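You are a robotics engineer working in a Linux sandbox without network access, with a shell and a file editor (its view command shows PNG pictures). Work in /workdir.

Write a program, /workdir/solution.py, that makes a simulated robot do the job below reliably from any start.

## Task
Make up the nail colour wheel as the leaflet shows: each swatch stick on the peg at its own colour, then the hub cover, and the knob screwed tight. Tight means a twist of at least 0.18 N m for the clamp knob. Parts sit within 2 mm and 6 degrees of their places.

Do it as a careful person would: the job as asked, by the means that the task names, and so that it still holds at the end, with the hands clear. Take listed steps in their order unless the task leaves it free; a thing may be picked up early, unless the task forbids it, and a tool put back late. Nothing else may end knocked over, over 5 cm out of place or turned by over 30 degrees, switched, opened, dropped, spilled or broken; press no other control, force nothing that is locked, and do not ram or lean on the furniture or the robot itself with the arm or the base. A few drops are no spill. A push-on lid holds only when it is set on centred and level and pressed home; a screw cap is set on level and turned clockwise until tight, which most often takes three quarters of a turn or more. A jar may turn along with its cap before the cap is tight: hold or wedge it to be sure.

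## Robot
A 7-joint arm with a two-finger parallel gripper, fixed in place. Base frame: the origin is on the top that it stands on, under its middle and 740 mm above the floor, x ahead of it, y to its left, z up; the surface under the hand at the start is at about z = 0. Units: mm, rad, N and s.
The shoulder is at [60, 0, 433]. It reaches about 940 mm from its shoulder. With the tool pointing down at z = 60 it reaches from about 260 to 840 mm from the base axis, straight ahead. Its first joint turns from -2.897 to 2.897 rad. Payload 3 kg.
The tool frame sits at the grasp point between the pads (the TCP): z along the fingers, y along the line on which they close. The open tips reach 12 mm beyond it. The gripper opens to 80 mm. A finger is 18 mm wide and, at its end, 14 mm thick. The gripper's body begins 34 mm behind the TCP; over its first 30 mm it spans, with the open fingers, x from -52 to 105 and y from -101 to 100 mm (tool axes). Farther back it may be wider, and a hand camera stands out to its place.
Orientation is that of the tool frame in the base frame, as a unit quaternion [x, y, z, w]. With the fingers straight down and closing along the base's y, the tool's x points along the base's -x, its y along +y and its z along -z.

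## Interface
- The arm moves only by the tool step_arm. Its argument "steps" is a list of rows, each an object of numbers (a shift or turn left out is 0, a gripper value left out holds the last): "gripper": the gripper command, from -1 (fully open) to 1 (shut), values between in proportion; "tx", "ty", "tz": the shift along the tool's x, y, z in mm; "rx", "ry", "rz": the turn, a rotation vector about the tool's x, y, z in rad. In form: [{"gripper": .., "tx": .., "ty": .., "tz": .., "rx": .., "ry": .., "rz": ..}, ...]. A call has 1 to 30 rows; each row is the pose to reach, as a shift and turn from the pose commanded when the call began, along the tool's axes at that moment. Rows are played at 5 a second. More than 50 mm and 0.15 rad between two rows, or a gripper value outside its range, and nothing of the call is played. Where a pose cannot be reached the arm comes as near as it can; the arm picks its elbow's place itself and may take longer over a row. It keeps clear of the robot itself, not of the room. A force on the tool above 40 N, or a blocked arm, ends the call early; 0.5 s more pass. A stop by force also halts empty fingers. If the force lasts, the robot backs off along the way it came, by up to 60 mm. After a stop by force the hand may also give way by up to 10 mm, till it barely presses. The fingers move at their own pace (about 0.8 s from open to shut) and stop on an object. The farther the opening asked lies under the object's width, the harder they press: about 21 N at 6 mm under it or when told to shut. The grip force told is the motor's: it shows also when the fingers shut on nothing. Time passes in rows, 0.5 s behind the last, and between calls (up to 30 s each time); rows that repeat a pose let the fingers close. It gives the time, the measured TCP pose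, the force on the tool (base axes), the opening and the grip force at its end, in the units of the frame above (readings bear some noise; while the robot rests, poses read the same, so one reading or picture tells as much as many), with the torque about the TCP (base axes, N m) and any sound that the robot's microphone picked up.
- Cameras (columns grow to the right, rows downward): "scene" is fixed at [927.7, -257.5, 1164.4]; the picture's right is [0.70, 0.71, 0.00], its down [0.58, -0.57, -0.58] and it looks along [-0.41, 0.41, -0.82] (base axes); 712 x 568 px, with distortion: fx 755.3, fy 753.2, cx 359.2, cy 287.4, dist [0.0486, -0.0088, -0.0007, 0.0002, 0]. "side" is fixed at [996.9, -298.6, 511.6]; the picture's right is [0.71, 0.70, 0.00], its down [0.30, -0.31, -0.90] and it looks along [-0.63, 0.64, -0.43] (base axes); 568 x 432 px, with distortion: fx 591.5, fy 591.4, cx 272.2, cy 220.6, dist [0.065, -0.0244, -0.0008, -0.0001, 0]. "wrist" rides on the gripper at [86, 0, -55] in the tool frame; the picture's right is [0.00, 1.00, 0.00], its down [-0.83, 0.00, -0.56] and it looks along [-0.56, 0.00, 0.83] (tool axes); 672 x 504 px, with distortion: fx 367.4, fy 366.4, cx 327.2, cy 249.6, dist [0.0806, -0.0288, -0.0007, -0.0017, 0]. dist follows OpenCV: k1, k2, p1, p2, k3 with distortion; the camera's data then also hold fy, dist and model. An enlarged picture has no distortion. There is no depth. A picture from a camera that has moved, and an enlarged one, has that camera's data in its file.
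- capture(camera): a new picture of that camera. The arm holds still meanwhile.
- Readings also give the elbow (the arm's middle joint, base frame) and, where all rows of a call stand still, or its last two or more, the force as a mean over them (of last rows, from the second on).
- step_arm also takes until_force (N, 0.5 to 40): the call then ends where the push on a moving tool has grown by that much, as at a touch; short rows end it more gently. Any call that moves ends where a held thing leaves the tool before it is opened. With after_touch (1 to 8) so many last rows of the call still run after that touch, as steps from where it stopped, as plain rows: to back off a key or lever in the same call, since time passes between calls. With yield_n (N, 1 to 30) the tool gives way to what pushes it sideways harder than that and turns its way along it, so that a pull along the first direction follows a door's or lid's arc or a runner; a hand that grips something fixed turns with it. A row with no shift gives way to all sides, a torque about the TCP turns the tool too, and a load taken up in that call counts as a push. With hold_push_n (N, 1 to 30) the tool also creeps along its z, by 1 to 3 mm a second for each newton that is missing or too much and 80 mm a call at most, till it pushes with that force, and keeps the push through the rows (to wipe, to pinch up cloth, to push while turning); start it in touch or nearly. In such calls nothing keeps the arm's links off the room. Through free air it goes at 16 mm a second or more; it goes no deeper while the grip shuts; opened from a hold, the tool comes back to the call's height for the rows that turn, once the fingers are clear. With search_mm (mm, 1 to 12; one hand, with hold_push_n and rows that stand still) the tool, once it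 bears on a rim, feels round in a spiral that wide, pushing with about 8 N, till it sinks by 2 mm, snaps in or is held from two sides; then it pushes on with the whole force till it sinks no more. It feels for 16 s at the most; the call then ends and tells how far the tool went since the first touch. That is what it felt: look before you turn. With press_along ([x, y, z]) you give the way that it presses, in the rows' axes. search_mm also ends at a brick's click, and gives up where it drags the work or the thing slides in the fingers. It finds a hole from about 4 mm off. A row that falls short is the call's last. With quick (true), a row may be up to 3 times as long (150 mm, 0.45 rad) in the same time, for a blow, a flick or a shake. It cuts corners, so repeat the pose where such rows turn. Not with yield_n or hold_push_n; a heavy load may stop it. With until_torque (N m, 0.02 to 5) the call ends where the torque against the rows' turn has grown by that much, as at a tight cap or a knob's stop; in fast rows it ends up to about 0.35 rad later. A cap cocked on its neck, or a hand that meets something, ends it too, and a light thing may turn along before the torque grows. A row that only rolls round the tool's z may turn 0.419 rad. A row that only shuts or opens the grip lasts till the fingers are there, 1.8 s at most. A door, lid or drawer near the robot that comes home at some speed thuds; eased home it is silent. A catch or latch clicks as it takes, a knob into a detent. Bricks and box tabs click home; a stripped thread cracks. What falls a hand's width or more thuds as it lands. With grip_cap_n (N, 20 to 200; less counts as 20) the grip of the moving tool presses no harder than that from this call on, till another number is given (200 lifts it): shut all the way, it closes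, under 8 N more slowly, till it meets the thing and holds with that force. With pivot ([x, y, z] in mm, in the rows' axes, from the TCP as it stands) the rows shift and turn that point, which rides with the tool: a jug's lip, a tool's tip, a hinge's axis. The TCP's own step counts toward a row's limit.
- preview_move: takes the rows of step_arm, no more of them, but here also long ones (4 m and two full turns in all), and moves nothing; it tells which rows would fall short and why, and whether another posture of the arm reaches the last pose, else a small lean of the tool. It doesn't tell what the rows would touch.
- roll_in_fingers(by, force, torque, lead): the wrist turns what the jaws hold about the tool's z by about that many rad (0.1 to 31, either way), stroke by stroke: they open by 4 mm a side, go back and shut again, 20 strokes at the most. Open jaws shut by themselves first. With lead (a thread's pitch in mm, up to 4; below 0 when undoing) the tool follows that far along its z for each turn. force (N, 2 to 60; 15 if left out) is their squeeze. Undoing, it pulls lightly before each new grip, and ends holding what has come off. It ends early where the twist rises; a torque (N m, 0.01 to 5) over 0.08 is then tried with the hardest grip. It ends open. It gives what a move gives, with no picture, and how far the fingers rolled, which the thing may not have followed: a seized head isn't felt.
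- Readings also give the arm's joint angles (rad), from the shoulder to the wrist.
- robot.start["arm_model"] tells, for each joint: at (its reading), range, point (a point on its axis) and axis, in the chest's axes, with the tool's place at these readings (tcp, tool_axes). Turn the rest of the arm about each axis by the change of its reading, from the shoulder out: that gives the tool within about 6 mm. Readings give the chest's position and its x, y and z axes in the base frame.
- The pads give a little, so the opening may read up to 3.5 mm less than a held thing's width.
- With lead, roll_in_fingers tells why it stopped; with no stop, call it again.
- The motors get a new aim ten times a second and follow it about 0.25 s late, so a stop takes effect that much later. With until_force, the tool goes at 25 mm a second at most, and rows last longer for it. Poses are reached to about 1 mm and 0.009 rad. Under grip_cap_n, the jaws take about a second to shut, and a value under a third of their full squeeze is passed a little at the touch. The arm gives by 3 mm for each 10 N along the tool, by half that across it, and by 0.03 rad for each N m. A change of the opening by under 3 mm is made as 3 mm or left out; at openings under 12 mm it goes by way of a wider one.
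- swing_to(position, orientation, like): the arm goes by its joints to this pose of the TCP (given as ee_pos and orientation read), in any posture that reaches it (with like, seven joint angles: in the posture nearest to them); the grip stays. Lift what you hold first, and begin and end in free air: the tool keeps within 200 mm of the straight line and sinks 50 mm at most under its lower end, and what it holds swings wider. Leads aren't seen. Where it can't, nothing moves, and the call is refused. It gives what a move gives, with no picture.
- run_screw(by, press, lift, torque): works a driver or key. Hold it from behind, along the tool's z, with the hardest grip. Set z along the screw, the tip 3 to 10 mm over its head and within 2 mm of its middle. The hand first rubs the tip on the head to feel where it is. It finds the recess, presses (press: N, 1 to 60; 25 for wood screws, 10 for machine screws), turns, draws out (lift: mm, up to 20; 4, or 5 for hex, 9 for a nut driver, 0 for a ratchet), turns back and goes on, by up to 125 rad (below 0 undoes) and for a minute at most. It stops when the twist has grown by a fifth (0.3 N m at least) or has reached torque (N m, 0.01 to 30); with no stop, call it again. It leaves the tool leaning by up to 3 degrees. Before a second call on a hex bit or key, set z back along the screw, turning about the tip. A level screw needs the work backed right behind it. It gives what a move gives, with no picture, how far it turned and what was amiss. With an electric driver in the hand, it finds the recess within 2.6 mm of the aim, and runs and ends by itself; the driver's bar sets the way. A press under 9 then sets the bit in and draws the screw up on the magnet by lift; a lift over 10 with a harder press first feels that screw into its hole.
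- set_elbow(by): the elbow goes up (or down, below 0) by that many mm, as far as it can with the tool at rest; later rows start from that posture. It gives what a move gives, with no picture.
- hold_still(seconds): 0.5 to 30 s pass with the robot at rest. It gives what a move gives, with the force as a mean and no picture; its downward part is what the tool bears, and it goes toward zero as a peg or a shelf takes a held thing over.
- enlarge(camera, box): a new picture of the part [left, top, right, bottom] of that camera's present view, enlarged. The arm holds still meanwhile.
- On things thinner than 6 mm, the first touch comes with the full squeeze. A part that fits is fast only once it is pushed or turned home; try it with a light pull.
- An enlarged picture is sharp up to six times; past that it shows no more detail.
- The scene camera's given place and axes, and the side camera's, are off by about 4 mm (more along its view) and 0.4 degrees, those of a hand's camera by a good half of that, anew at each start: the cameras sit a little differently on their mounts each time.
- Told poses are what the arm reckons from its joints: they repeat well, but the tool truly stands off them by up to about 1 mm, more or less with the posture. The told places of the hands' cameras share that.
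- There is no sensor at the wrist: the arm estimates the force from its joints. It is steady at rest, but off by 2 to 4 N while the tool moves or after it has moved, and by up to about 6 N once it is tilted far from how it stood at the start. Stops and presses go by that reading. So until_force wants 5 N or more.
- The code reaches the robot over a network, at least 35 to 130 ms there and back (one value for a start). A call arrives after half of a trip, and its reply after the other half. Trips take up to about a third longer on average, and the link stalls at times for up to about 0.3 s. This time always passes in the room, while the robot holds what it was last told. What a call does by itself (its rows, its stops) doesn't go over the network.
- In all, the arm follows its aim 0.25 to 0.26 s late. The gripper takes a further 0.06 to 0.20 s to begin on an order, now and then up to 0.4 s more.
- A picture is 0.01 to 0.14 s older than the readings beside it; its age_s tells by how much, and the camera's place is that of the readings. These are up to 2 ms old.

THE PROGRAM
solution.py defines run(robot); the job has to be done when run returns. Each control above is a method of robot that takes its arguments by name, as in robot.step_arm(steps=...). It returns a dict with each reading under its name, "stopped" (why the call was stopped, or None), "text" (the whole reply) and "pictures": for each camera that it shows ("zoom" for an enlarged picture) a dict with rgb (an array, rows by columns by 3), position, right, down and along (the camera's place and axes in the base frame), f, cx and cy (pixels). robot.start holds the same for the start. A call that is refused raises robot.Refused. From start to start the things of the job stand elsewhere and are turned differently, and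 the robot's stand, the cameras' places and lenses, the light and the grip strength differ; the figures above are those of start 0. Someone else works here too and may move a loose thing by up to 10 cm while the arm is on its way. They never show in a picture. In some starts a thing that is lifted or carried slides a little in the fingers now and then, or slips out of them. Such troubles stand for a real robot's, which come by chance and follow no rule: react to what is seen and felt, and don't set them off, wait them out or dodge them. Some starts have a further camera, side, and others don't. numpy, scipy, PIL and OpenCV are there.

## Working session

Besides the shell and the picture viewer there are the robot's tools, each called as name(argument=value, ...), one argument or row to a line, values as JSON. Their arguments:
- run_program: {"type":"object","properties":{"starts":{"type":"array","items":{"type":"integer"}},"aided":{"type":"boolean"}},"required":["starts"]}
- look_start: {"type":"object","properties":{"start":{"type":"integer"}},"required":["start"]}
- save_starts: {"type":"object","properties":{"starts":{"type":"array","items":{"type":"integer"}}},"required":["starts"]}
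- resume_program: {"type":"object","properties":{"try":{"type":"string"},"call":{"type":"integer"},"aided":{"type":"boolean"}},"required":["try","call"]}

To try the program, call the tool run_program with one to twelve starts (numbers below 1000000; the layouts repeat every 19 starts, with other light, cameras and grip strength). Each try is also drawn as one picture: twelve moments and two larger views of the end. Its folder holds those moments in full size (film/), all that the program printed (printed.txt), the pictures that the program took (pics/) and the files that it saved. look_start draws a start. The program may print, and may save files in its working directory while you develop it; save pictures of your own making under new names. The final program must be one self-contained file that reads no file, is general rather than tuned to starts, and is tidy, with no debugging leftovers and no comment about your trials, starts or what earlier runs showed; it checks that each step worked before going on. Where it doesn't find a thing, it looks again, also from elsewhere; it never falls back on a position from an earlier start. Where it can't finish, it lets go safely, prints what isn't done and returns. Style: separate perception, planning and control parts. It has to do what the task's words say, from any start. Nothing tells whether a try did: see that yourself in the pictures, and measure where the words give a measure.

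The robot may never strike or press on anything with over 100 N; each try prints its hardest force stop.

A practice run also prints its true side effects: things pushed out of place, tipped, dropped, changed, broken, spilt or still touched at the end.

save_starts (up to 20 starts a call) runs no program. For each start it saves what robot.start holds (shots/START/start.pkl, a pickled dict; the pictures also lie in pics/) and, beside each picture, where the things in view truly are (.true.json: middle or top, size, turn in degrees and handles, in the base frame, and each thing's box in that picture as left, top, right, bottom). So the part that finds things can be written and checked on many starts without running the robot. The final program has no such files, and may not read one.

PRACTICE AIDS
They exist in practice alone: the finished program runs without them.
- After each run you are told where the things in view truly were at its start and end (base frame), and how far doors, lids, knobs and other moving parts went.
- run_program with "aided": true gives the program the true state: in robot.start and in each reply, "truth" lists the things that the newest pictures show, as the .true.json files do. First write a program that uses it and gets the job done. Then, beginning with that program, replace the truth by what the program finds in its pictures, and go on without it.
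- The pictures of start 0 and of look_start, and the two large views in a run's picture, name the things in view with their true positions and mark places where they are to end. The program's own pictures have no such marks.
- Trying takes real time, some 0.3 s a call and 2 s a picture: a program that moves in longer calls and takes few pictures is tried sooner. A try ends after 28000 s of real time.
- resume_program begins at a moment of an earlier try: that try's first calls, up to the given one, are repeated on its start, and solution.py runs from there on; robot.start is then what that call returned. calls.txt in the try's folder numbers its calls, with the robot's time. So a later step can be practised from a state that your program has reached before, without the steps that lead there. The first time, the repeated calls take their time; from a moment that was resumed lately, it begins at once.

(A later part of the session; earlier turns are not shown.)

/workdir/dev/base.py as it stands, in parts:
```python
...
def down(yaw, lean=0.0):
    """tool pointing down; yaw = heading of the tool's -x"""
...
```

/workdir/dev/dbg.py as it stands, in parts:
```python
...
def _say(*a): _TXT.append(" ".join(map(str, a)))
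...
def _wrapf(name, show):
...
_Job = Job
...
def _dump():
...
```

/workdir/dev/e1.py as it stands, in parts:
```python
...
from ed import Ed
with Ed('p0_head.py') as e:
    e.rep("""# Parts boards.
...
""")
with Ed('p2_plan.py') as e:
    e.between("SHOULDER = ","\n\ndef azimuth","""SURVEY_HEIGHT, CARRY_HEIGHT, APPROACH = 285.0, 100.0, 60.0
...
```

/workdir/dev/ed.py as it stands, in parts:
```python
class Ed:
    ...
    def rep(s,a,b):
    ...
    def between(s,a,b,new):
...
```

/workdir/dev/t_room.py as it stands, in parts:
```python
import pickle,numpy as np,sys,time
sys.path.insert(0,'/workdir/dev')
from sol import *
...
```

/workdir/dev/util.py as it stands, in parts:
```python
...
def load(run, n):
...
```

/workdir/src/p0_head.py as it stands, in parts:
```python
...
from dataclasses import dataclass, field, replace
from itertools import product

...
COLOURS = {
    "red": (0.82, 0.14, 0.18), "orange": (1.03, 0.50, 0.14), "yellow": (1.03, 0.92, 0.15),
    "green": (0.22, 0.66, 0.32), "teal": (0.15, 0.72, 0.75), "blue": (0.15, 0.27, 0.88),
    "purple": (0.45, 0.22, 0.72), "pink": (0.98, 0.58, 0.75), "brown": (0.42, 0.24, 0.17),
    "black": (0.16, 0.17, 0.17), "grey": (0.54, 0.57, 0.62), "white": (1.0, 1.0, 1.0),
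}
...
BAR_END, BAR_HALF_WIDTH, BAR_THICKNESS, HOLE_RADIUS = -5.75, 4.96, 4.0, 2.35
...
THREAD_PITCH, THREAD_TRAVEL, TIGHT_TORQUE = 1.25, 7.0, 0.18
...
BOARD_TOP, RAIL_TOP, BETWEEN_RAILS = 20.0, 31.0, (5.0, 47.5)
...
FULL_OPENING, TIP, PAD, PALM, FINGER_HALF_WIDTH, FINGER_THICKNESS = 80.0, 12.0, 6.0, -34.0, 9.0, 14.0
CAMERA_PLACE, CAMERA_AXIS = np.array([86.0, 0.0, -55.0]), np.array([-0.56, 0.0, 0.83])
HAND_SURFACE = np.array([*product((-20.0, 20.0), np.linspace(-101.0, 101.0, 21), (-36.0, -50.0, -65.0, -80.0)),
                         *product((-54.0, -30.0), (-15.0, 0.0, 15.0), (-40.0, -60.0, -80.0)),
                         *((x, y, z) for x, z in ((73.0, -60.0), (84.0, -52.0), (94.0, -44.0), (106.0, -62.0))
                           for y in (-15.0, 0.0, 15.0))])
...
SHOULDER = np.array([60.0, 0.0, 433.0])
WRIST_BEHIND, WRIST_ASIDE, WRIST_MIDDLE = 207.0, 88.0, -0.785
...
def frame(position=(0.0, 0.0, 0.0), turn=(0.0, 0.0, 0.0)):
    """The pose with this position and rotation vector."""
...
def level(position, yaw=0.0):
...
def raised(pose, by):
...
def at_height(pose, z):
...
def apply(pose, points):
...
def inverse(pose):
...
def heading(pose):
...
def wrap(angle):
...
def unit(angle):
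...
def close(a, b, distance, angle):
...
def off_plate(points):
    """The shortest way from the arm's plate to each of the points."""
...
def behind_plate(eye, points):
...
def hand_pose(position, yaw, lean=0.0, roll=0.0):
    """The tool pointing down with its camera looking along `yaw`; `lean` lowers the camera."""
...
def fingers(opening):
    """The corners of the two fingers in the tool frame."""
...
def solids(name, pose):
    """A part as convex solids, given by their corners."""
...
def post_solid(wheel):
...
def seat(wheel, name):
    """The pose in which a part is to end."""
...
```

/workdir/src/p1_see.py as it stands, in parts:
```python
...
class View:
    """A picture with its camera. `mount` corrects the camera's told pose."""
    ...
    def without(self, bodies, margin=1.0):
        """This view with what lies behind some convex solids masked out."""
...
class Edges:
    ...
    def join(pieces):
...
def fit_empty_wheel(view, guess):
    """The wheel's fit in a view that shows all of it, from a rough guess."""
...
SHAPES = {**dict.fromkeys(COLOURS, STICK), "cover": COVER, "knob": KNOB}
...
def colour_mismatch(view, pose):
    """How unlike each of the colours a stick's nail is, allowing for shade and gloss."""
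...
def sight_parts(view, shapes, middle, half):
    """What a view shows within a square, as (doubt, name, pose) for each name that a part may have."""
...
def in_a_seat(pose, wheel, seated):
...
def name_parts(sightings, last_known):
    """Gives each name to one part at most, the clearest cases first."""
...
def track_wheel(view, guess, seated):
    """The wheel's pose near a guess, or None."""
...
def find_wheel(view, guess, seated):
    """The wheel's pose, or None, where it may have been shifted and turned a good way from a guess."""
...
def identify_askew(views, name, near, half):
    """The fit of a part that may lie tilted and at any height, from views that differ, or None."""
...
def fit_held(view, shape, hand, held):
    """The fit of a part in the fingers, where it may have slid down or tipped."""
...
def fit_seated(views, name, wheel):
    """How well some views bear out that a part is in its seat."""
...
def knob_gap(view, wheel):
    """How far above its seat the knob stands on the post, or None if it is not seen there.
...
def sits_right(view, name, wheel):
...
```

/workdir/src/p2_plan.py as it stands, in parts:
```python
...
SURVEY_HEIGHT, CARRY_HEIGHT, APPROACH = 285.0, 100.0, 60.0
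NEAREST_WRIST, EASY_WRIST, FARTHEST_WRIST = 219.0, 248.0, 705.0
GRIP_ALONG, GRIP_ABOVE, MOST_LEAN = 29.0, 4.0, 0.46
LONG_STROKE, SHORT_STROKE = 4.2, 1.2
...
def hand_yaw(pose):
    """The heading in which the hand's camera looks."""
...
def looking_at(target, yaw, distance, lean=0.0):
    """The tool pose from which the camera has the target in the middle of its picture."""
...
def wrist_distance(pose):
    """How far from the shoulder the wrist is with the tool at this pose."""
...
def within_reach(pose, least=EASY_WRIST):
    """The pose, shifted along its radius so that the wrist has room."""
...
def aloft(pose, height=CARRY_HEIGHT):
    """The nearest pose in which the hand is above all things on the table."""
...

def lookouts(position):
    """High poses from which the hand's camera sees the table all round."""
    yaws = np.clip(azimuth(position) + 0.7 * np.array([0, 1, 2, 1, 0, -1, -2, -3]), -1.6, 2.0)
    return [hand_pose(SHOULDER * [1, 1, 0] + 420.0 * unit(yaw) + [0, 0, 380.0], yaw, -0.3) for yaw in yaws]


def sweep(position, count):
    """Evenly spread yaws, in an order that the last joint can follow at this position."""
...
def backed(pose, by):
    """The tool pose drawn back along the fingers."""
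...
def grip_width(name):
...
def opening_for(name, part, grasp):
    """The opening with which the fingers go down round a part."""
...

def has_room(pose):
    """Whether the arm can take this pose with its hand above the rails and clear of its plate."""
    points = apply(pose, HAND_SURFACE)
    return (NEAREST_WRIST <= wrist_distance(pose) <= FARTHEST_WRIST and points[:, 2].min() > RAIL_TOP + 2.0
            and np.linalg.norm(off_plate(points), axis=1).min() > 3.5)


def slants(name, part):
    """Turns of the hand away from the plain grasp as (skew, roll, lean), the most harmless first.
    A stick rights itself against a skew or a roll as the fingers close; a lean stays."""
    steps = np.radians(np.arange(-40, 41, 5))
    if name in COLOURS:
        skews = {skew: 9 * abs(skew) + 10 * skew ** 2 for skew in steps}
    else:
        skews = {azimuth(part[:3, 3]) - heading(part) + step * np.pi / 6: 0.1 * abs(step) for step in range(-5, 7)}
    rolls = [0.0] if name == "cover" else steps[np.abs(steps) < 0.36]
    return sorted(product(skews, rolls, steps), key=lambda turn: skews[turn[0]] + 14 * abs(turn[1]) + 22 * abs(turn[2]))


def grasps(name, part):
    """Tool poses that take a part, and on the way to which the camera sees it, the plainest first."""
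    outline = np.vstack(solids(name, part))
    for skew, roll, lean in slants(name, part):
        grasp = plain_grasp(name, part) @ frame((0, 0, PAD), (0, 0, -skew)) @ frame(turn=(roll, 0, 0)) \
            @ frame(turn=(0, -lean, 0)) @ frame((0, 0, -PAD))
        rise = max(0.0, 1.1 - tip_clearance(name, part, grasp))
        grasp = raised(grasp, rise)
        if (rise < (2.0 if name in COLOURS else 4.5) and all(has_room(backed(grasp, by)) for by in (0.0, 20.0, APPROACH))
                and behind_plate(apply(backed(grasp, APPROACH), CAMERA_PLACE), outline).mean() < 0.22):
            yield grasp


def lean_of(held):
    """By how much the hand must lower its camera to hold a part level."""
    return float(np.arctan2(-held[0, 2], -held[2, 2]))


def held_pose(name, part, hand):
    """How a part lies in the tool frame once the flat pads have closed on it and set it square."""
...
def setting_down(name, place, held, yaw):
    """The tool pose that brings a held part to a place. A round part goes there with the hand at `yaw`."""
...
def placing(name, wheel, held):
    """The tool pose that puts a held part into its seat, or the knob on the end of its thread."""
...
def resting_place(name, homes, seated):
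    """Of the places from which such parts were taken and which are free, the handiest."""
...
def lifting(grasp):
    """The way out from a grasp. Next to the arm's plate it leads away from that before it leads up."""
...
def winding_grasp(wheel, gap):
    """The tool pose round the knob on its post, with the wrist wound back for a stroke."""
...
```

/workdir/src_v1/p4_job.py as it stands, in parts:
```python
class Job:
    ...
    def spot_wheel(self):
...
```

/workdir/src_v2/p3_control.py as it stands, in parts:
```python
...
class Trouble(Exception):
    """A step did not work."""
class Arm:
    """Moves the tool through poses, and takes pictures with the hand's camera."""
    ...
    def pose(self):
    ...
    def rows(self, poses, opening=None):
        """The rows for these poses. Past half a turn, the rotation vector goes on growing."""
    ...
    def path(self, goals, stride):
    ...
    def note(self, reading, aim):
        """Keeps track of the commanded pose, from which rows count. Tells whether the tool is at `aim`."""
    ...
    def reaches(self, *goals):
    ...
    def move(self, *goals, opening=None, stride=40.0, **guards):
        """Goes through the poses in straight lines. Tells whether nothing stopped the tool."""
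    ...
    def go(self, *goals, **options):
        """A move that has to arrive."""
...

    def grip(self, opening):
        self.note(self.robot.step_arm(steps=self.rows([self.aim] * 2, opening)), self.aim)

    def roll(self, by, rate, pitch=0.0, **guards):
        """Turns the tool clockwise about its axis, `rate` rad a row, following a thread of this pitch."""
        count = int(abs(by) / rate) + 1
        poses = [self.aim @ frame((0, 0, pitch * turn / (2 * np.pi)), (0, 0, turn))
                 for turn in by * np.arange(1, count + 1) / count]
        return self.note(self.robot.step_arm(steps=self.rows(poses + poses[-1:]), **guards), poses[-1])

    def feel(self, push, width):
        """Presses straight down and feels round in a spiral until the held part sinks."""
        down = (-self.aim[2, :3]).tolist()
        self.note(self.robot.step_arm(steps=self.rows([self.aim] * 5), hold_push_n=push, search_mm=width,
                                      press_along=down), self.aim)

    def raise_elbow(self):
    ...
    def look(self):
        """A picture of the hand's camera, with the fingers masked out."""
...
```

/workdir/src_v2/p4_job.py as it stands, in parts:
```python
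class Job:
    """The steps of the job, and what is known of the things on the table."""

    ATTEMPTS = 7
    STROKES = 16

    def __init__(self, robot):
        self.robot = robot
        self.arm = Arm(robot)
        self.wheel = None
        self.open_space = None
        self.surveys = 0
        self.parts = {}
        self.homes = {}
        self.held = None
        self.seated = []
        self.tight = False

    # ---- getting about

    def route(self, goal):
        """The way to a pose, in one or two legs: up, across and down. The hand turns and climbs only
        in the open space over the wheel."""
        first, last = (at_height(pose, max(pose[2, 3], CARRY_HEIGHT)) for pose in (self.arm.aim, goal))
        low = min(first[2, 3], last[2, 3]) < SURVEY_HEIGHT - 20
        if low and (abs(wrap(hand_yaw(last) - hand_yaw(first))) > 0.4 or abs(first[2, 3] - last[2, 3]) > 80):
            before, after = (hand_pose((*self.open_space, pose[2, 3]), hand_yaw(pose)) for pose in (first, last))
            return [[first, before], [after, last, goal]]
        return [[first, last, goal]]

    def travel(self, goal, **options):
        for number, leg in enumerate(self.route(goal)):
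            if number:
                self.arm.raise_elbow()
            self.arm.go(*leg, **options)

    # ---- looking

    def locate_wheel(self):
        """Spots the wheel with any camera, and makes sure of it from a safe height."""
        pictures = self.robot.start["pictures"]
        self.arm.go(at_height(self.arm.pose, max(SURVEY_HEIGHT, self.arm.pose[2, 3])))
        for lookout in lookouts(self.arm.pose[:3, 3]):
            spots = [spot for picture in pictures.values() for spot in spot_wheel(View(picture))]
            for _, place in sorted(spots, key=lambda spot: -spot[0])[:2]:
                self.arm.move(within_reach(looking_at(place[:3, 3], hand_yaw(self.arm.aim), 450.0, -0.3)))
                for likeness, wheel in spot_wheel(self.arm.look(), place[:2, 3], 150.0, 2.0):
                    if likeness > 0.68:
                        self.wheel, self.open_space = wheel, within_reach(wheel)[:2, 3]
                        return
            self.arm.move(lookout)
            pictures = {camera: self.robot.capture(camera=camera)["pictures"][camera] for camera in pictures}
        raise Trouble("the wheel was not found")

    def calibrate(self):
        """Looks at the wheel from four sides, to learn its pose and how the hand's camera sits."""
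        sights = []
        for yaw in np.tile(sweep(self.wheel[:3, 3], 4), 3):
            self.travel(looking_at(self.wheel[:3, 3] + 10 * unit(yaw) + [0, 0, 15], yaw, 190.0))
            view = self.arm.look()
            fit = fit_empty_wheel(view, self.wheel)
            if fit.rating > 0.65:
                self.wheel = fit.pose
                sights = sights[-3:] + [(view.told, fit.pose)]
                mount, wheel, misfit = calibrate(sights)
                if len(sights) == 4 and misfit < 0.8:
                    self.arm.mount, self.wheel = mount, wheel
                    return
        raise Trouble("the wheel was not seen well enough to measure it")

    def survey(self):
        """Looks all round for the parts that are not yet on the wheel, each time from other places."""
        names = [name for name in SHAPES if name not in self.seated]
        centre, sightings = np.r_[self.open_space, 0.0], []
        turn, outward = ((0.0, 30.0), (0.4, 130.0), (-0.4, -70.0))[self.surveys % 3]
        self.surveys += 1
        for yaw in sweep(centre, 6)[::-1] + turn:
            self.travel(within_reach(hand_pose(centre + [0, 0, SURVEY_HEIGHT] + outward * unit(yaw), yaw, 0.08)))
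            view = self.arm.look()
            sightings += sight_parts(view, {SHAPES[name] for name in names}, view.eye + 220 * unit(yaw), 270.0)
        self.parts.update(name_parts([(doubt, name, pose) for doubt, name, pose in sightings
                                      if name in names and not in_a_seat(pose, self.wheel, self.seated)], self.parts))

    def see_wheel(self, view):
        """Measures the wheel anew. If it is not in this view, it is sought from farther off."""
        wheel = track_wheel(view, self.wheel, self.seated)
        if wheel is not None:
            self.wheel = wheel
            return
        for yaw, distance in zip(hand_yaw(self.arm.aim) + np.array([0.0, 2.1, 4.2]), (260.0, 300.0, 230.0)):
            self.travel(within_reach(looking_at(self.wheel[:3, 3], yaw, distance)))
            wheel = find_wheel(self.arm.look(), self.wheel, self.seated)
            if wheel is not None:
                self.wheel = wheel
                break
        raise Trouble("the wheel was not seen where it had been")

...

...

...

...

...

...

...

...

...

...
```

```bash
cd /workdir && cat > dev/e2.py <<'E'
import sys; sys.path.insert(0,'/workdir/dev')
from ed import Ed
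with Ed('p2_plan.py') as e:
    e.rep("NEAREST_WRIST, EASY_WRIST, FARTHEST_WRIST = 219.0, 248.0, 705.0","NEAREST_WRIST, EASY_WRIST, FARTHEST_WRIST = 219.0, 248.0, 712.0")
    e.between("def has_room","def slants",'''def has_room(pose):
    """Whether the hand stays above the rails and clear of the arm's plate."""
    points = apply(pose, HAND_SURFACE)
    return points[:, 2].min() > RAIL_TOP + 2.0 and np.linalg.norm(off_plate(points), axis=1).min() > 3.5


''')
    e.between("        grasp = raised(grasp, rise)","def lean_of",'''        grasp = raised(grasp, rise)
        if (rise < (2.0 if name in COLOURS else 4.5) and NEAREST_WRIST + 5.0 < wrist_distance(grasp) < FARTHEST_WRIST
                and all(has_room(backed(grasp, by)) for by in (0.0, 20.0, APPROACH))
                and behind_plate(apply(backed(grasp, APPROACH), CAMERA_PLACE), outline).mean() < 0.22):
            yield grasp


''')
with Ed('p0_head.py') as e:
    e.rep("from itertools import product","from itertools import islice, product")
with Ed('p3_control.py') as e:
    e.rep('''    def grip(self, opening):
        self.note(self.robot.step_arm(steps=self.rows([self.aim] * 2, opening)), self.aim)
''','''    def grip(self, opening):
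        """Opens or shuts the fingers. A stop by force halts them, so they are then told again."""
        for _ in range(3):
            self.note(self.robot.step_arm(steps=self.rows([self.aim] * 2, opening)), self.aim)
            if not self.reading["stopped"]:
                return

    def holds(self, width):
        return abs(self.opening + 1.0 - width) < 2.5
''')
    e.rep('''    def feel(self, push, width):''','''    def bear_down(self, push):
        self.note(self.robot.step_arm(steps=self.rows([self.aim] * 4), hold_push_n=push), self.aim)

    def feel(self, push, width):''')
open('/workdir/src/p4_job.py','w').write('''class Job:
    """The steps of the job, and what is known of the things on the table."""

    ATTEMPTS = 7
    ROUNDS = 3
    STROKES = 22

    def __init__(self, robot):
        self.robot = robot
        self.arm = Arm(robot)
        self.wheel = None
        self.open_space = None
        self.surveys = 0
        self.parts = {}
        self.homes = {}
        self.held = None
        self.seated = []
        self.tight = False

    # ---- the job as a whole

    def attempt(self, label, step, attempts):
        """Tries a step until it works, telling it how often it has failed. Tells whether it worked."""
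        for failures in range(attempts):
            try:
                step(failures)
                return True
            except (Trouble, self.robot.Refused) as trouble:
                print(f"{label}: {trouble}")
        return False

    def make_up(self):
        """Does the steps in their order, as far as each of them works."""
        if not self.attempt("wheel", lambda _: self.prepare(), self.ROUNDS):
            return
        for _ in range(self.ROUNDS):
            for name in self.missing(COLOURS):
                self.assemble(name)
            self.attempt("sticks", lambda _: self.inspect(), self.ROUNDS)
            if not self.missing(COLOURS):
                break
        if not self.missing(COLOURS) and self.assemble("cover") and self.assemble("knob"):
            self.tight = self.attempt("tightening", lambda _: self.tighten(), self.ROUNDS)

    def missing(self, names):
        return [name for name in names if name not in self.seated]

    def assemble(self, name):
        """Takes a part and puts it on the wheel. If that keeps failing, the part is let go."""
        def step(failures):
            if self.still_holds(name) and (failures % 2 == 0 or abs(lean_of(self.held)) > MOST_LEAN):
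                self.lay_down(name)
            if not self.still_holds(name):
                self.take(name)
            self.put_on(name)

        if not self.attempt(name, step, self.ATTEMPTS) and self.still_holds(name):
            self.attempt(name, lambda failures: self.let_go(name) if failures else self.lay_down(name), 2)
        return name in self.seated

    def withdraw(self):
        """Takes the open hand clear of everything."""
        self.arm.grip(self.arm.opening + 8.0 if self.arm.opening < FULL_OPENING - 8.0 else FULL_OPENING)
        self.arm.move(aloft(self.arm.aim, 1.5 * CARRY_HEIGHT))

    # ---- getting about

    def route(self, goal):
        """The way to a pose, in one or two legs: up, across and down. The hand turns and climbs only
        in the open space over the wheel."""
        first, last = aloft(self.arm.aim), aloft(goal)
        low = min(first[2, 3], last[2, 3]) < SURVEY_HEIGHT - 20
        if low and (abs(wrap(hand_yaw(last) - hand_yaw(first))) > 0.4 or abs(first[2, 3] - last[2, 3]) > 80):
            before, after = (hand_pose((*self.open_space, pose[2, 3]), hand_yaw(pose)) for pose in (first, last))
            return [[first, before], [after, last, goal]]
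        return [[first, last, goal]]

    def travel(self, goal, **options):
        for number, leg in enumerate(self.route(goal)):
            if number:
                self.arm.raise_elbow()
            self.arm.go(*leg, **options)

    # ---- looking

    def prepare(self):
        self.locate_wheel()
        self.calibrate()
        self.survey()

    def locate_wheel(self):
        """Spots the wheel with any camera, and makes sure of it from a safe height."""
        pictures = self.robot.start["pictures"]
        self.arm.go(at_height(self.arm.pose, max(SURVEY_HEIGHT, self.arm.pose[2, 3])))
        for lookout in lookouts(self.arm.pose[:3, 3]):
            spots = [spot for picture in pictures.values() for spot in spot_wheel(View(picture))]
            for _, place in sorted(spots, key=lambda spot: -spot[0])[:2]:
                self.arm.move(within_reach(looking_at(place[:3, 3], hand_yaw(self.arm.aim), 450.0, -0.3)))
                for likeness, wheel in spot_wheel(self.arm.look(), place[:2, 3], 150.0, 2.0):
                    if likeness > 0.68:
                        self.wheel, self.open_space = wheel, turning_place(wheel)
                        return
            self.arm.move(lookout)
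            pictures = {camera: self.robot.capture(camera=camera)["pictures"][camera] for camera in pictures}
        raise Trouble("it was not found")

    def calibrate(self):
        """Looks at the wheel from four sides, to learn its pose and how the hand's camera sits."""
        sights = []
        for yaw in np.tile(sweep(self.wheel[:3, 3], 4), 3):
            self.travel(within_reach(looking_at(self.wheel[:3, 3] + 10 * unit(yaw) + [0, 0, 15], yaw, 190.0),
                                     NEAREST_WRIST))
            view = self.arm.look()
            fit = fit_empty_wheel(view, self.wheel)
            if fit.rating > 0.65:
                self.wheel = fit.pose
                sights = sights[-3:] + [(view.told, fit.pose)]
                mount, wheel, misfit = calibrate(sights)
                if len(sights) == 4 and misfit < 0.8:
                    self.arm.mount, self.wheel = mount, wheel
                    return
        raise Trouble("it was not seen well enough to measure it")

    def survey(self):
        """Looks all round for the parts that are not yet on the wheel, each time from other places."""
        names = self.missing(SHAPES)
        centre, sightings = np.r_[self.open_space, 0.0], []
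        turn, outward = ((0.0, 30.0), (0.4, 130.0), (-0.4, -70.0))[self.surveys % 3]
        self.surveys += 1
        for yaw in sweep(centre, 6)[::-1] + turn:
            self.travel(within_reach(hand_pose(centre + [0, 0, SURVEY_HEIGHT] + outward * unit(yaw), yaw, 0.08)))
            view = self.arm.look()
            sightings += sight_parts(view, {SHAPES[name] for name in names}, view.eye + 220 * unit(yaw), 270.0)
        self.parts.update(name_parts([(doubt, name, pose) for doubt, name, pose in sightings
                                      if name in names and not in_a_seat(pose, self.wheel, self.seated)], self.parts))

    def see_wheel(self, view):
        """Measures the wheel anew. If it is not in this view, it is sought from farther off."""
        wheel = track_wheel(view, self.wheel, self.seated)
        if wheel is not None:
            self.wheel = wheel
            return
        for yaw, distance in zip(hand_yaw(self.arm.aim) + np.array([0.0, 2.1, 4.2]), (260.0, 300.0, 230.0)):
            self.travel(within_reach(looking_at(self.wheel[:3, 3], yaw, distance)))
            wheel = find_wheel(self.arm.look(), self.wheel, self.seated)
            if wheel is not None:
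                self.wheel = wheel
                break
        raise Trouble("the wheel was not seen where it had been")

    def see_loose(self, name):
        """Measures the part below the hand. One that has been handled or moved may lie askew, which
        takes a second view."""
        views = [self.arm.look()]
        part = None if name in self.homes else identify(views[0], name, self.parts)
        if part is not None:
            return part
        aside = [self.arm.aim @ frame((0, side, -20.0)) for side in (45.0, -45.0, 0.0)]
        self.arm.go(next((pose for pose in aside if has_room(pose) and self.arm.reaches(pose)), self.arm.aim))
        views = [view.without([post_solid(self.wheel)]) for view in (*views, self.arm.look())]
        fit = identify_askew(views, name, apply(self.parts[name], SHAPES[name].middle), 70.0)
        if fit is None:
            del self.parts[name]
            raise Trouble("it was not where it had been")
        return fit.pose

    def see_held(self, name):
        """Measures the part in the fingers and the wheel in one picture."""
        view = self.arm.look()
        fit = fit_held(view.without([post_solid(self.wheel)]), SHAPES[name], self.arm.pose, self.held)
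        if fit.quality < 0.6:
            raise Trouble("it was not made out in the fingers")
        self.held = inverse(self.arm.pose) @ fit.pose
        self.see_wheel(view.without(solids(name, fit.pose)))

    def inspect(self):
        """Looks at the wheel from two sides, and strikes off the sticks that are not in their seats."""
        views = []
        for yaw in sweep(self.wheel[:3, 3], 2):
            self.travel(within_reach(looking_at(self.wheel[:3, 3] + [0, 0, 20], yaw, 200.0), NEAREST_WRIST),
                        opening=FULL_OPENING)
            views.append(self.arm.look().without([post_solid(self.wheel)]))
            self.see_wheel(views[-1])
        self.seated = [name for name in self.seated if fit_seated(views, name, self.wheel).quality > 0.65]

    # ---- taking

    def choose_grasp(self, name):
        for grasp in islice(grasps(name, self.parts[name]), 120):
            if self.arm.reaches(*sum(self.route(backed(grasp, APPROACH)), []), backed(grasp, -2.0)):
                return grasp
        del self.parts[name]
        raise Trouble("it is out of reach")

    def take(self, name):
        if name not in self.parts:
            self.survey()
            if name not in self.parts:
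                raise Trouble("it was not found")
        yaw = hand_yaw(next(grasps(name, self.parts[name]), self.arm.aim))
        self.travel(hand_pose((*self.open_space, CARRY_HEIGHT), yaw))
        self.arm.raise_elbow()
        self.travel(backed(self.choose_grasp(name), APPROACH), opening=grip_width(name) + 14.0)
        part = self.parts[name] = self.see_loose(name)
        self.homes.setdefault(name, part)
        grasp = self.choose_grasp(name)
        opening = opening_for(name, part, grasp)
        if not close(backed(grasp, APPROACH), self.arm.aim, 80.0, 0.4):
            self.travel(backed(grasp, APPROACH))
        self.arm.go(backed(grasp, 50.0), backed(grasp, 18.0), opening=opening)
        self.arm.move(grasp, stride=4.0, until_force=8.0)
        if not close(grasp, self.arm.pose, 5.5, 0.05):
            self.arm.move(backed(grasp, APPROACH), stride=20.0)
            raise Trouble("the fingers met something beside it")
        self.arm.grip(0.0)
        if not self.arm.holds(grip_width(name)):
            self.arm.grip(opening)
            self.arm.move(backed(grasp, APPROACH), stride=20.0)
            raise Trouble("the fingers did not close on it")
        self.held = held_pose(name, part, self.arm.pose)
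        clear, away = lifting(self.arm.aim)
        self.arm.go(clear, stride=10.0)
        self.arm.go(away)

    def still_holds(self, name):
        """Whether the part is in the fingers. If it has slipped out, it is to be sought below them."""
        if self.held is not None and self.arm.opening < grip_width(name) - 5.0:
            lost = self.arm.pose @ self.held
            self.parts[name], self.held = level((*lost[:2, 3], RAIL_TOP + BAR_THICKNESS), heading(lost)), None
        return self.held is not None

    # ---- setting down

    def release(self, name):
        self.arm.grip(grip_width(name) + 4.5)
        self.parts[name], self.held = self.arm.pose @ self.held, None
        self.arm.go(backed(self.arm.aim, 16.0), stride=8.0)
        self.arm.go(aloft(self.arm.aim))

    def let_go(self, name):
        """Sets the held part down on whatever is below it."""
        self.arm.move(at_height(self.arm.aim, TIP), stride=5.0, until_force=6.0)
        self.release(name)

    def lay_down(self, name):
        """Puts the held part back on a board, from where it can be taken afresh."""
        place = resting_place(name, self.homes, self.seated)
        goal = setting_down(name, place, self.held, hand_yaw(next(grasps(name, place), self.arm.aim)))
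        clear, away = lifting(goal)
        self.travel(away)
        self.arm.go(clear)
        self.arm.move(raised(goal, -1.0), stride=3.0, until_force=6.0)
        self.release(name)

    def lower(self, name):
        """Lowers the held part into its seat, feeling round for the peg or post if it catches."""
        def shortfall():
            return self.arm.pose[2, 3] - goal[2, 3]

        goal = placing(name, self.wheel, self.held)
        self.arm.go(raised(goal, {"cover": 38.0, "knob": 12.0}.get(name, 10.0)))
        self.arm.move(raised(goal, 0.3), stride=4.0 if name == "cover" else 2.0, until_force=6.0)
        if shortfall() > 1.5:
            self.arm.feel(6.0, 3.0)
        if shortfall() > (5.0 if name == "knob" else 1.5):
            self.arm.go(raised(self.arm.aim, 12.0), stride=6.0)
            raise Trouble("it did not go down into its seat")

    def put_on(self, name):
        """Measures the held part against the wheel from two heights, seats it and checks it."""
        for above in (70.0, 45.0 if name == "cover" else 22.0):
            if abs(lean_of(self.held)) > MOST_LEAN:
                raise Trouble("it is held at too steep a slant")
            self.travel(within_reach(raised(placing(name, self.wheel, self.held), above), NEAREST_WRIST))
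            self.see_held(name)
        self.lower(name)
        self.release(name)
        view = self.arm.look()
        self.see_wheel(view.without(solids(name, self.parts[name])))
        if not sits_right(view, name, self.wheel):
            raise Trouble("it does not sit right")
        self.seated.append(name)

    # ---- tightening

    def see_knob(self):
        """Measures the wheel, and tells how far the knob still stands above its seat."""
        view = self.arm.look()
        self.see_wheel(view.without(solids("knob", self.parts["knob"])))
        gap = knob_gap(view, self.wheel)
        if gap is None:
            raise Trouble("the knob was not made out on its post")
        self.parts["knob"] = raised(seat(self.wheel, "knob"), gap)
        return gap

    def stroke(self, running):
        """Turns the knob and lets go; tells the twist that it bore. A running knob gets a long stroke.
        Else the stroke is short and bears down, so that the wheel cannot turn along; it is limited by
        the pads' slip, since a stop by torque backs the hand off and would loosen the knob."""
        self.arm.grip(0.0)
        gripped = self.arm.holds(grip_width("knob"))
        if gripped and running:
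            self.arm.roll(LONG_STROKE, 0.3, THREAD_PITCH, until_torque=0.3)
        elif gripped:
            self.arm.bear_down(8.0)
            self.arm.roll(SHORT_STROKE, 0.3, hold_push_n=8.0)
        loaded = self.arm.torque
        self.arm.grip(grip_width("knob") + 14.0)
        if not gripped:
            raise Trouble("the fingers did not close on the knob")
        return loaded - self.arm.torque

    def tighten(self):
        """Screws the knob down until it has borne more than the twist asked for over three strokes."""
        self.travel(aloft(winding_grasp(self.wheel, 0.0)), opening=grip_width("knob") + 14.0)
        gap, running, twists = self.see_knob(), True, []
        for _ in range(self.STROKES):
            self.arm.go(winding_grasp(self.wheel, gap))
            running = running and gap > 0.0
            twist_borne = self.stroke(running)
            self.arm.roll(self.arm.twist + WRIST_MIDDLE - LONG_STROKE / 2, 0.4)
            before, gap = gap, self.see_knob()
            twists = [*twists[-2:], twist_borne] if not running and gap < 1.0 else []
            if len(twists) == 3 and np.mean(twists) > 1.2 * TIGHT_TORQUE:
                print(f"the knob bore a twist of {np.mean(twists):.2f} N m")
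                return
            running = before - gap > 0.4 or (gap > 1.0 and not running)
        raise Trouble("the knob did not get tight")


def run(robot):
    job = Job(robot)
    job.make_up()
    job.attempt("withdrawing", lambda _: job.withdraw(), 2)
    undone = [f"putting on the {name}{' stick' * (name in COLOURS)}" for name in job.missing(SHAPES)]
    undone += [] if job.tight else ["tightening the knob"]
    print("not done: " + ", ".join(undone) if undone else "the wheel is made up")
''')
with Ed('p2_plan.py') as e:
    e.rep('''def lookouts(position):''','''def turning_place(wheel):
    """Where, over the wheel or next to it, the hand has room to turn at any height."""
    return within_reach(hand_pose((*wheel[:2, 3], SHOULDER[2] - WRIST_BEHIND), 0.0), EASY_WRIST - 6.0)[:2, 3]


def lookouts(position):''')
E
python3 dev/e2.py && dev/mk.sh && python3 dev/t_room.py && cat > dev/x_all.py <<'E'
def print(*a):
    _say('>>', _R.n, *a); _b.print(_R.n, *a)
def _margin(view, pose, name):
    m = colour_mismatch(view, pose)
    if name not in m: return 'none'
    o = min((k for k in m if k != name), key=m.get)
    return f"{name} {m[name]:.2f} {o} {m[o] - m[name]:+.2f}"
_wrapf('sits_right', lambda r, v, name, w: f"{r} " + (_margin(v, seat(w, name), name) if name in COLOURS else name))
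_id = identify
def identify(v, name, last):
    r = _id(v, name, last)
    if r is not None and name in COLOURS: _say('  pickcol', _margin(v, r, name))
    return r
_st = _Job.stroke
def _stroke(s, running):
    r = _st(s, running); _say('  stroke', running, round(r, 2), s.arm.reading['ee_pos'][2]); return r
Job.stroke = _stroke
_run = run
def run(robot):
    try: _run(robot)
    finally: _dump()
E
cat > dev/br.sh <<'E'
#!/bin/bash
for d in /workdir/runs/$1*; do echo "== $d pv=$(grep -c '  pv ' $d/log.txt) feel=$(grep -c 'it sank and' $d/log.txt) strokes: $(grep -E 'stroke False' $d/log.txt | awk '{printf "%s ",$3}') gap: $(grep knob_gap $d/log.txt | tail -4 | awk '{printf "%s ",$3}') grip $(python3 -c "
import pickle;o=pickle.load(open('$d/out.pkl','rb'));print(max(l['reading']['grasp_force'] for l in o['log']))")"; grep -v -E "  pv |track_wheel \[|fit_held|identify [a-z]+ \[|fit_seated|fit_empty_wheel|the force on the tool changed by as|the torque grew|it sank and bears|gap |spot_wheel|held -?[0-9]|INSPECT|  grasp |found 14|pickcol|sits_right True|  stroke |bore a twist|is made up" $d/log.txt | cut -c1-${2:-220}; done
E
dev/mk.sh dev/x_all.py
```

```text
0 cover s0 r-0 l-15 z42.3 o38 0.0s
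1 blue s30 r-10 l0 z38.9 o34 0.0s | pink s30 r-0 l-40 z37.6 o33 0.2s | white s10 r-0 l0 z39.0 o23 0.0s
2 red s5 r-0 l5 z39.0 o22 0.0s | green s0 r0 l5 z39.0 o20 0.0s | cover s0 r-0 l-15 z42.3 o38 0.0s
3 cover s-150 r0 l0 z40.5 o38 0.0s
4 green s0 r0 l5 z39.0 o20 0.0s | cover s-150 r0 l0 z40.5 o38 0.0s
5 cover s0 r-0 l-15 z42.3 o38 0.0s | knob s0 r-0 l15 z37.0 o42 0.0s
6 red s10 r-0 l10 z38.9 o23 0.0s | green s0 r0 l20 z38.6 o20 0.0s | cover s-150 r0 l0 z40.5 o38 0.0s
7 cover s-180 r0 l-0 z40.5 o38 0.0s
8 cover s-150 r0 l10 z41.8 o38 0.0s
9 red s15 r-0 l0 z39.0 o25 0.0s | green s5 r-0 l20 z38.6 o22 0.0s | cover s-30 r-0 l-15 z42.3 o38 0.0s
10 cover s30 r-0 l-0 z40.5 o38 0.0s | knob s-60 r5 l0 z37.2 o42 0.0s
11 cover s0 r-0 l-20 z42.8 o38 0.0s
12 cover s-150 r0 l5 z41.1 o38 0.0s
13 cover s-150 r0 l0 z40.5 o38 0.0s
14 cover s0 r-0 l-20 z42.8 o38 0.0s
15 cover s0 r-0 l-15 z42.3 o38 0.0s | knob s-90 r5 l0 z37.2 o42 0.0s
16 cover s0 r-0 l-15 z42.3 o38 0.0s | knob s-30 r5 l0 z37.2 o42 0.0s
17 green s0 r0 l5 z39.0 o20 0.0s | cover s0 r-0 l-15 z42.3 o38 0.0s
18 cover s30 r-0 l-0 z40.5 o38 0.0s | knob s-60 r5 l0 z37.2 o42 0.0s
```

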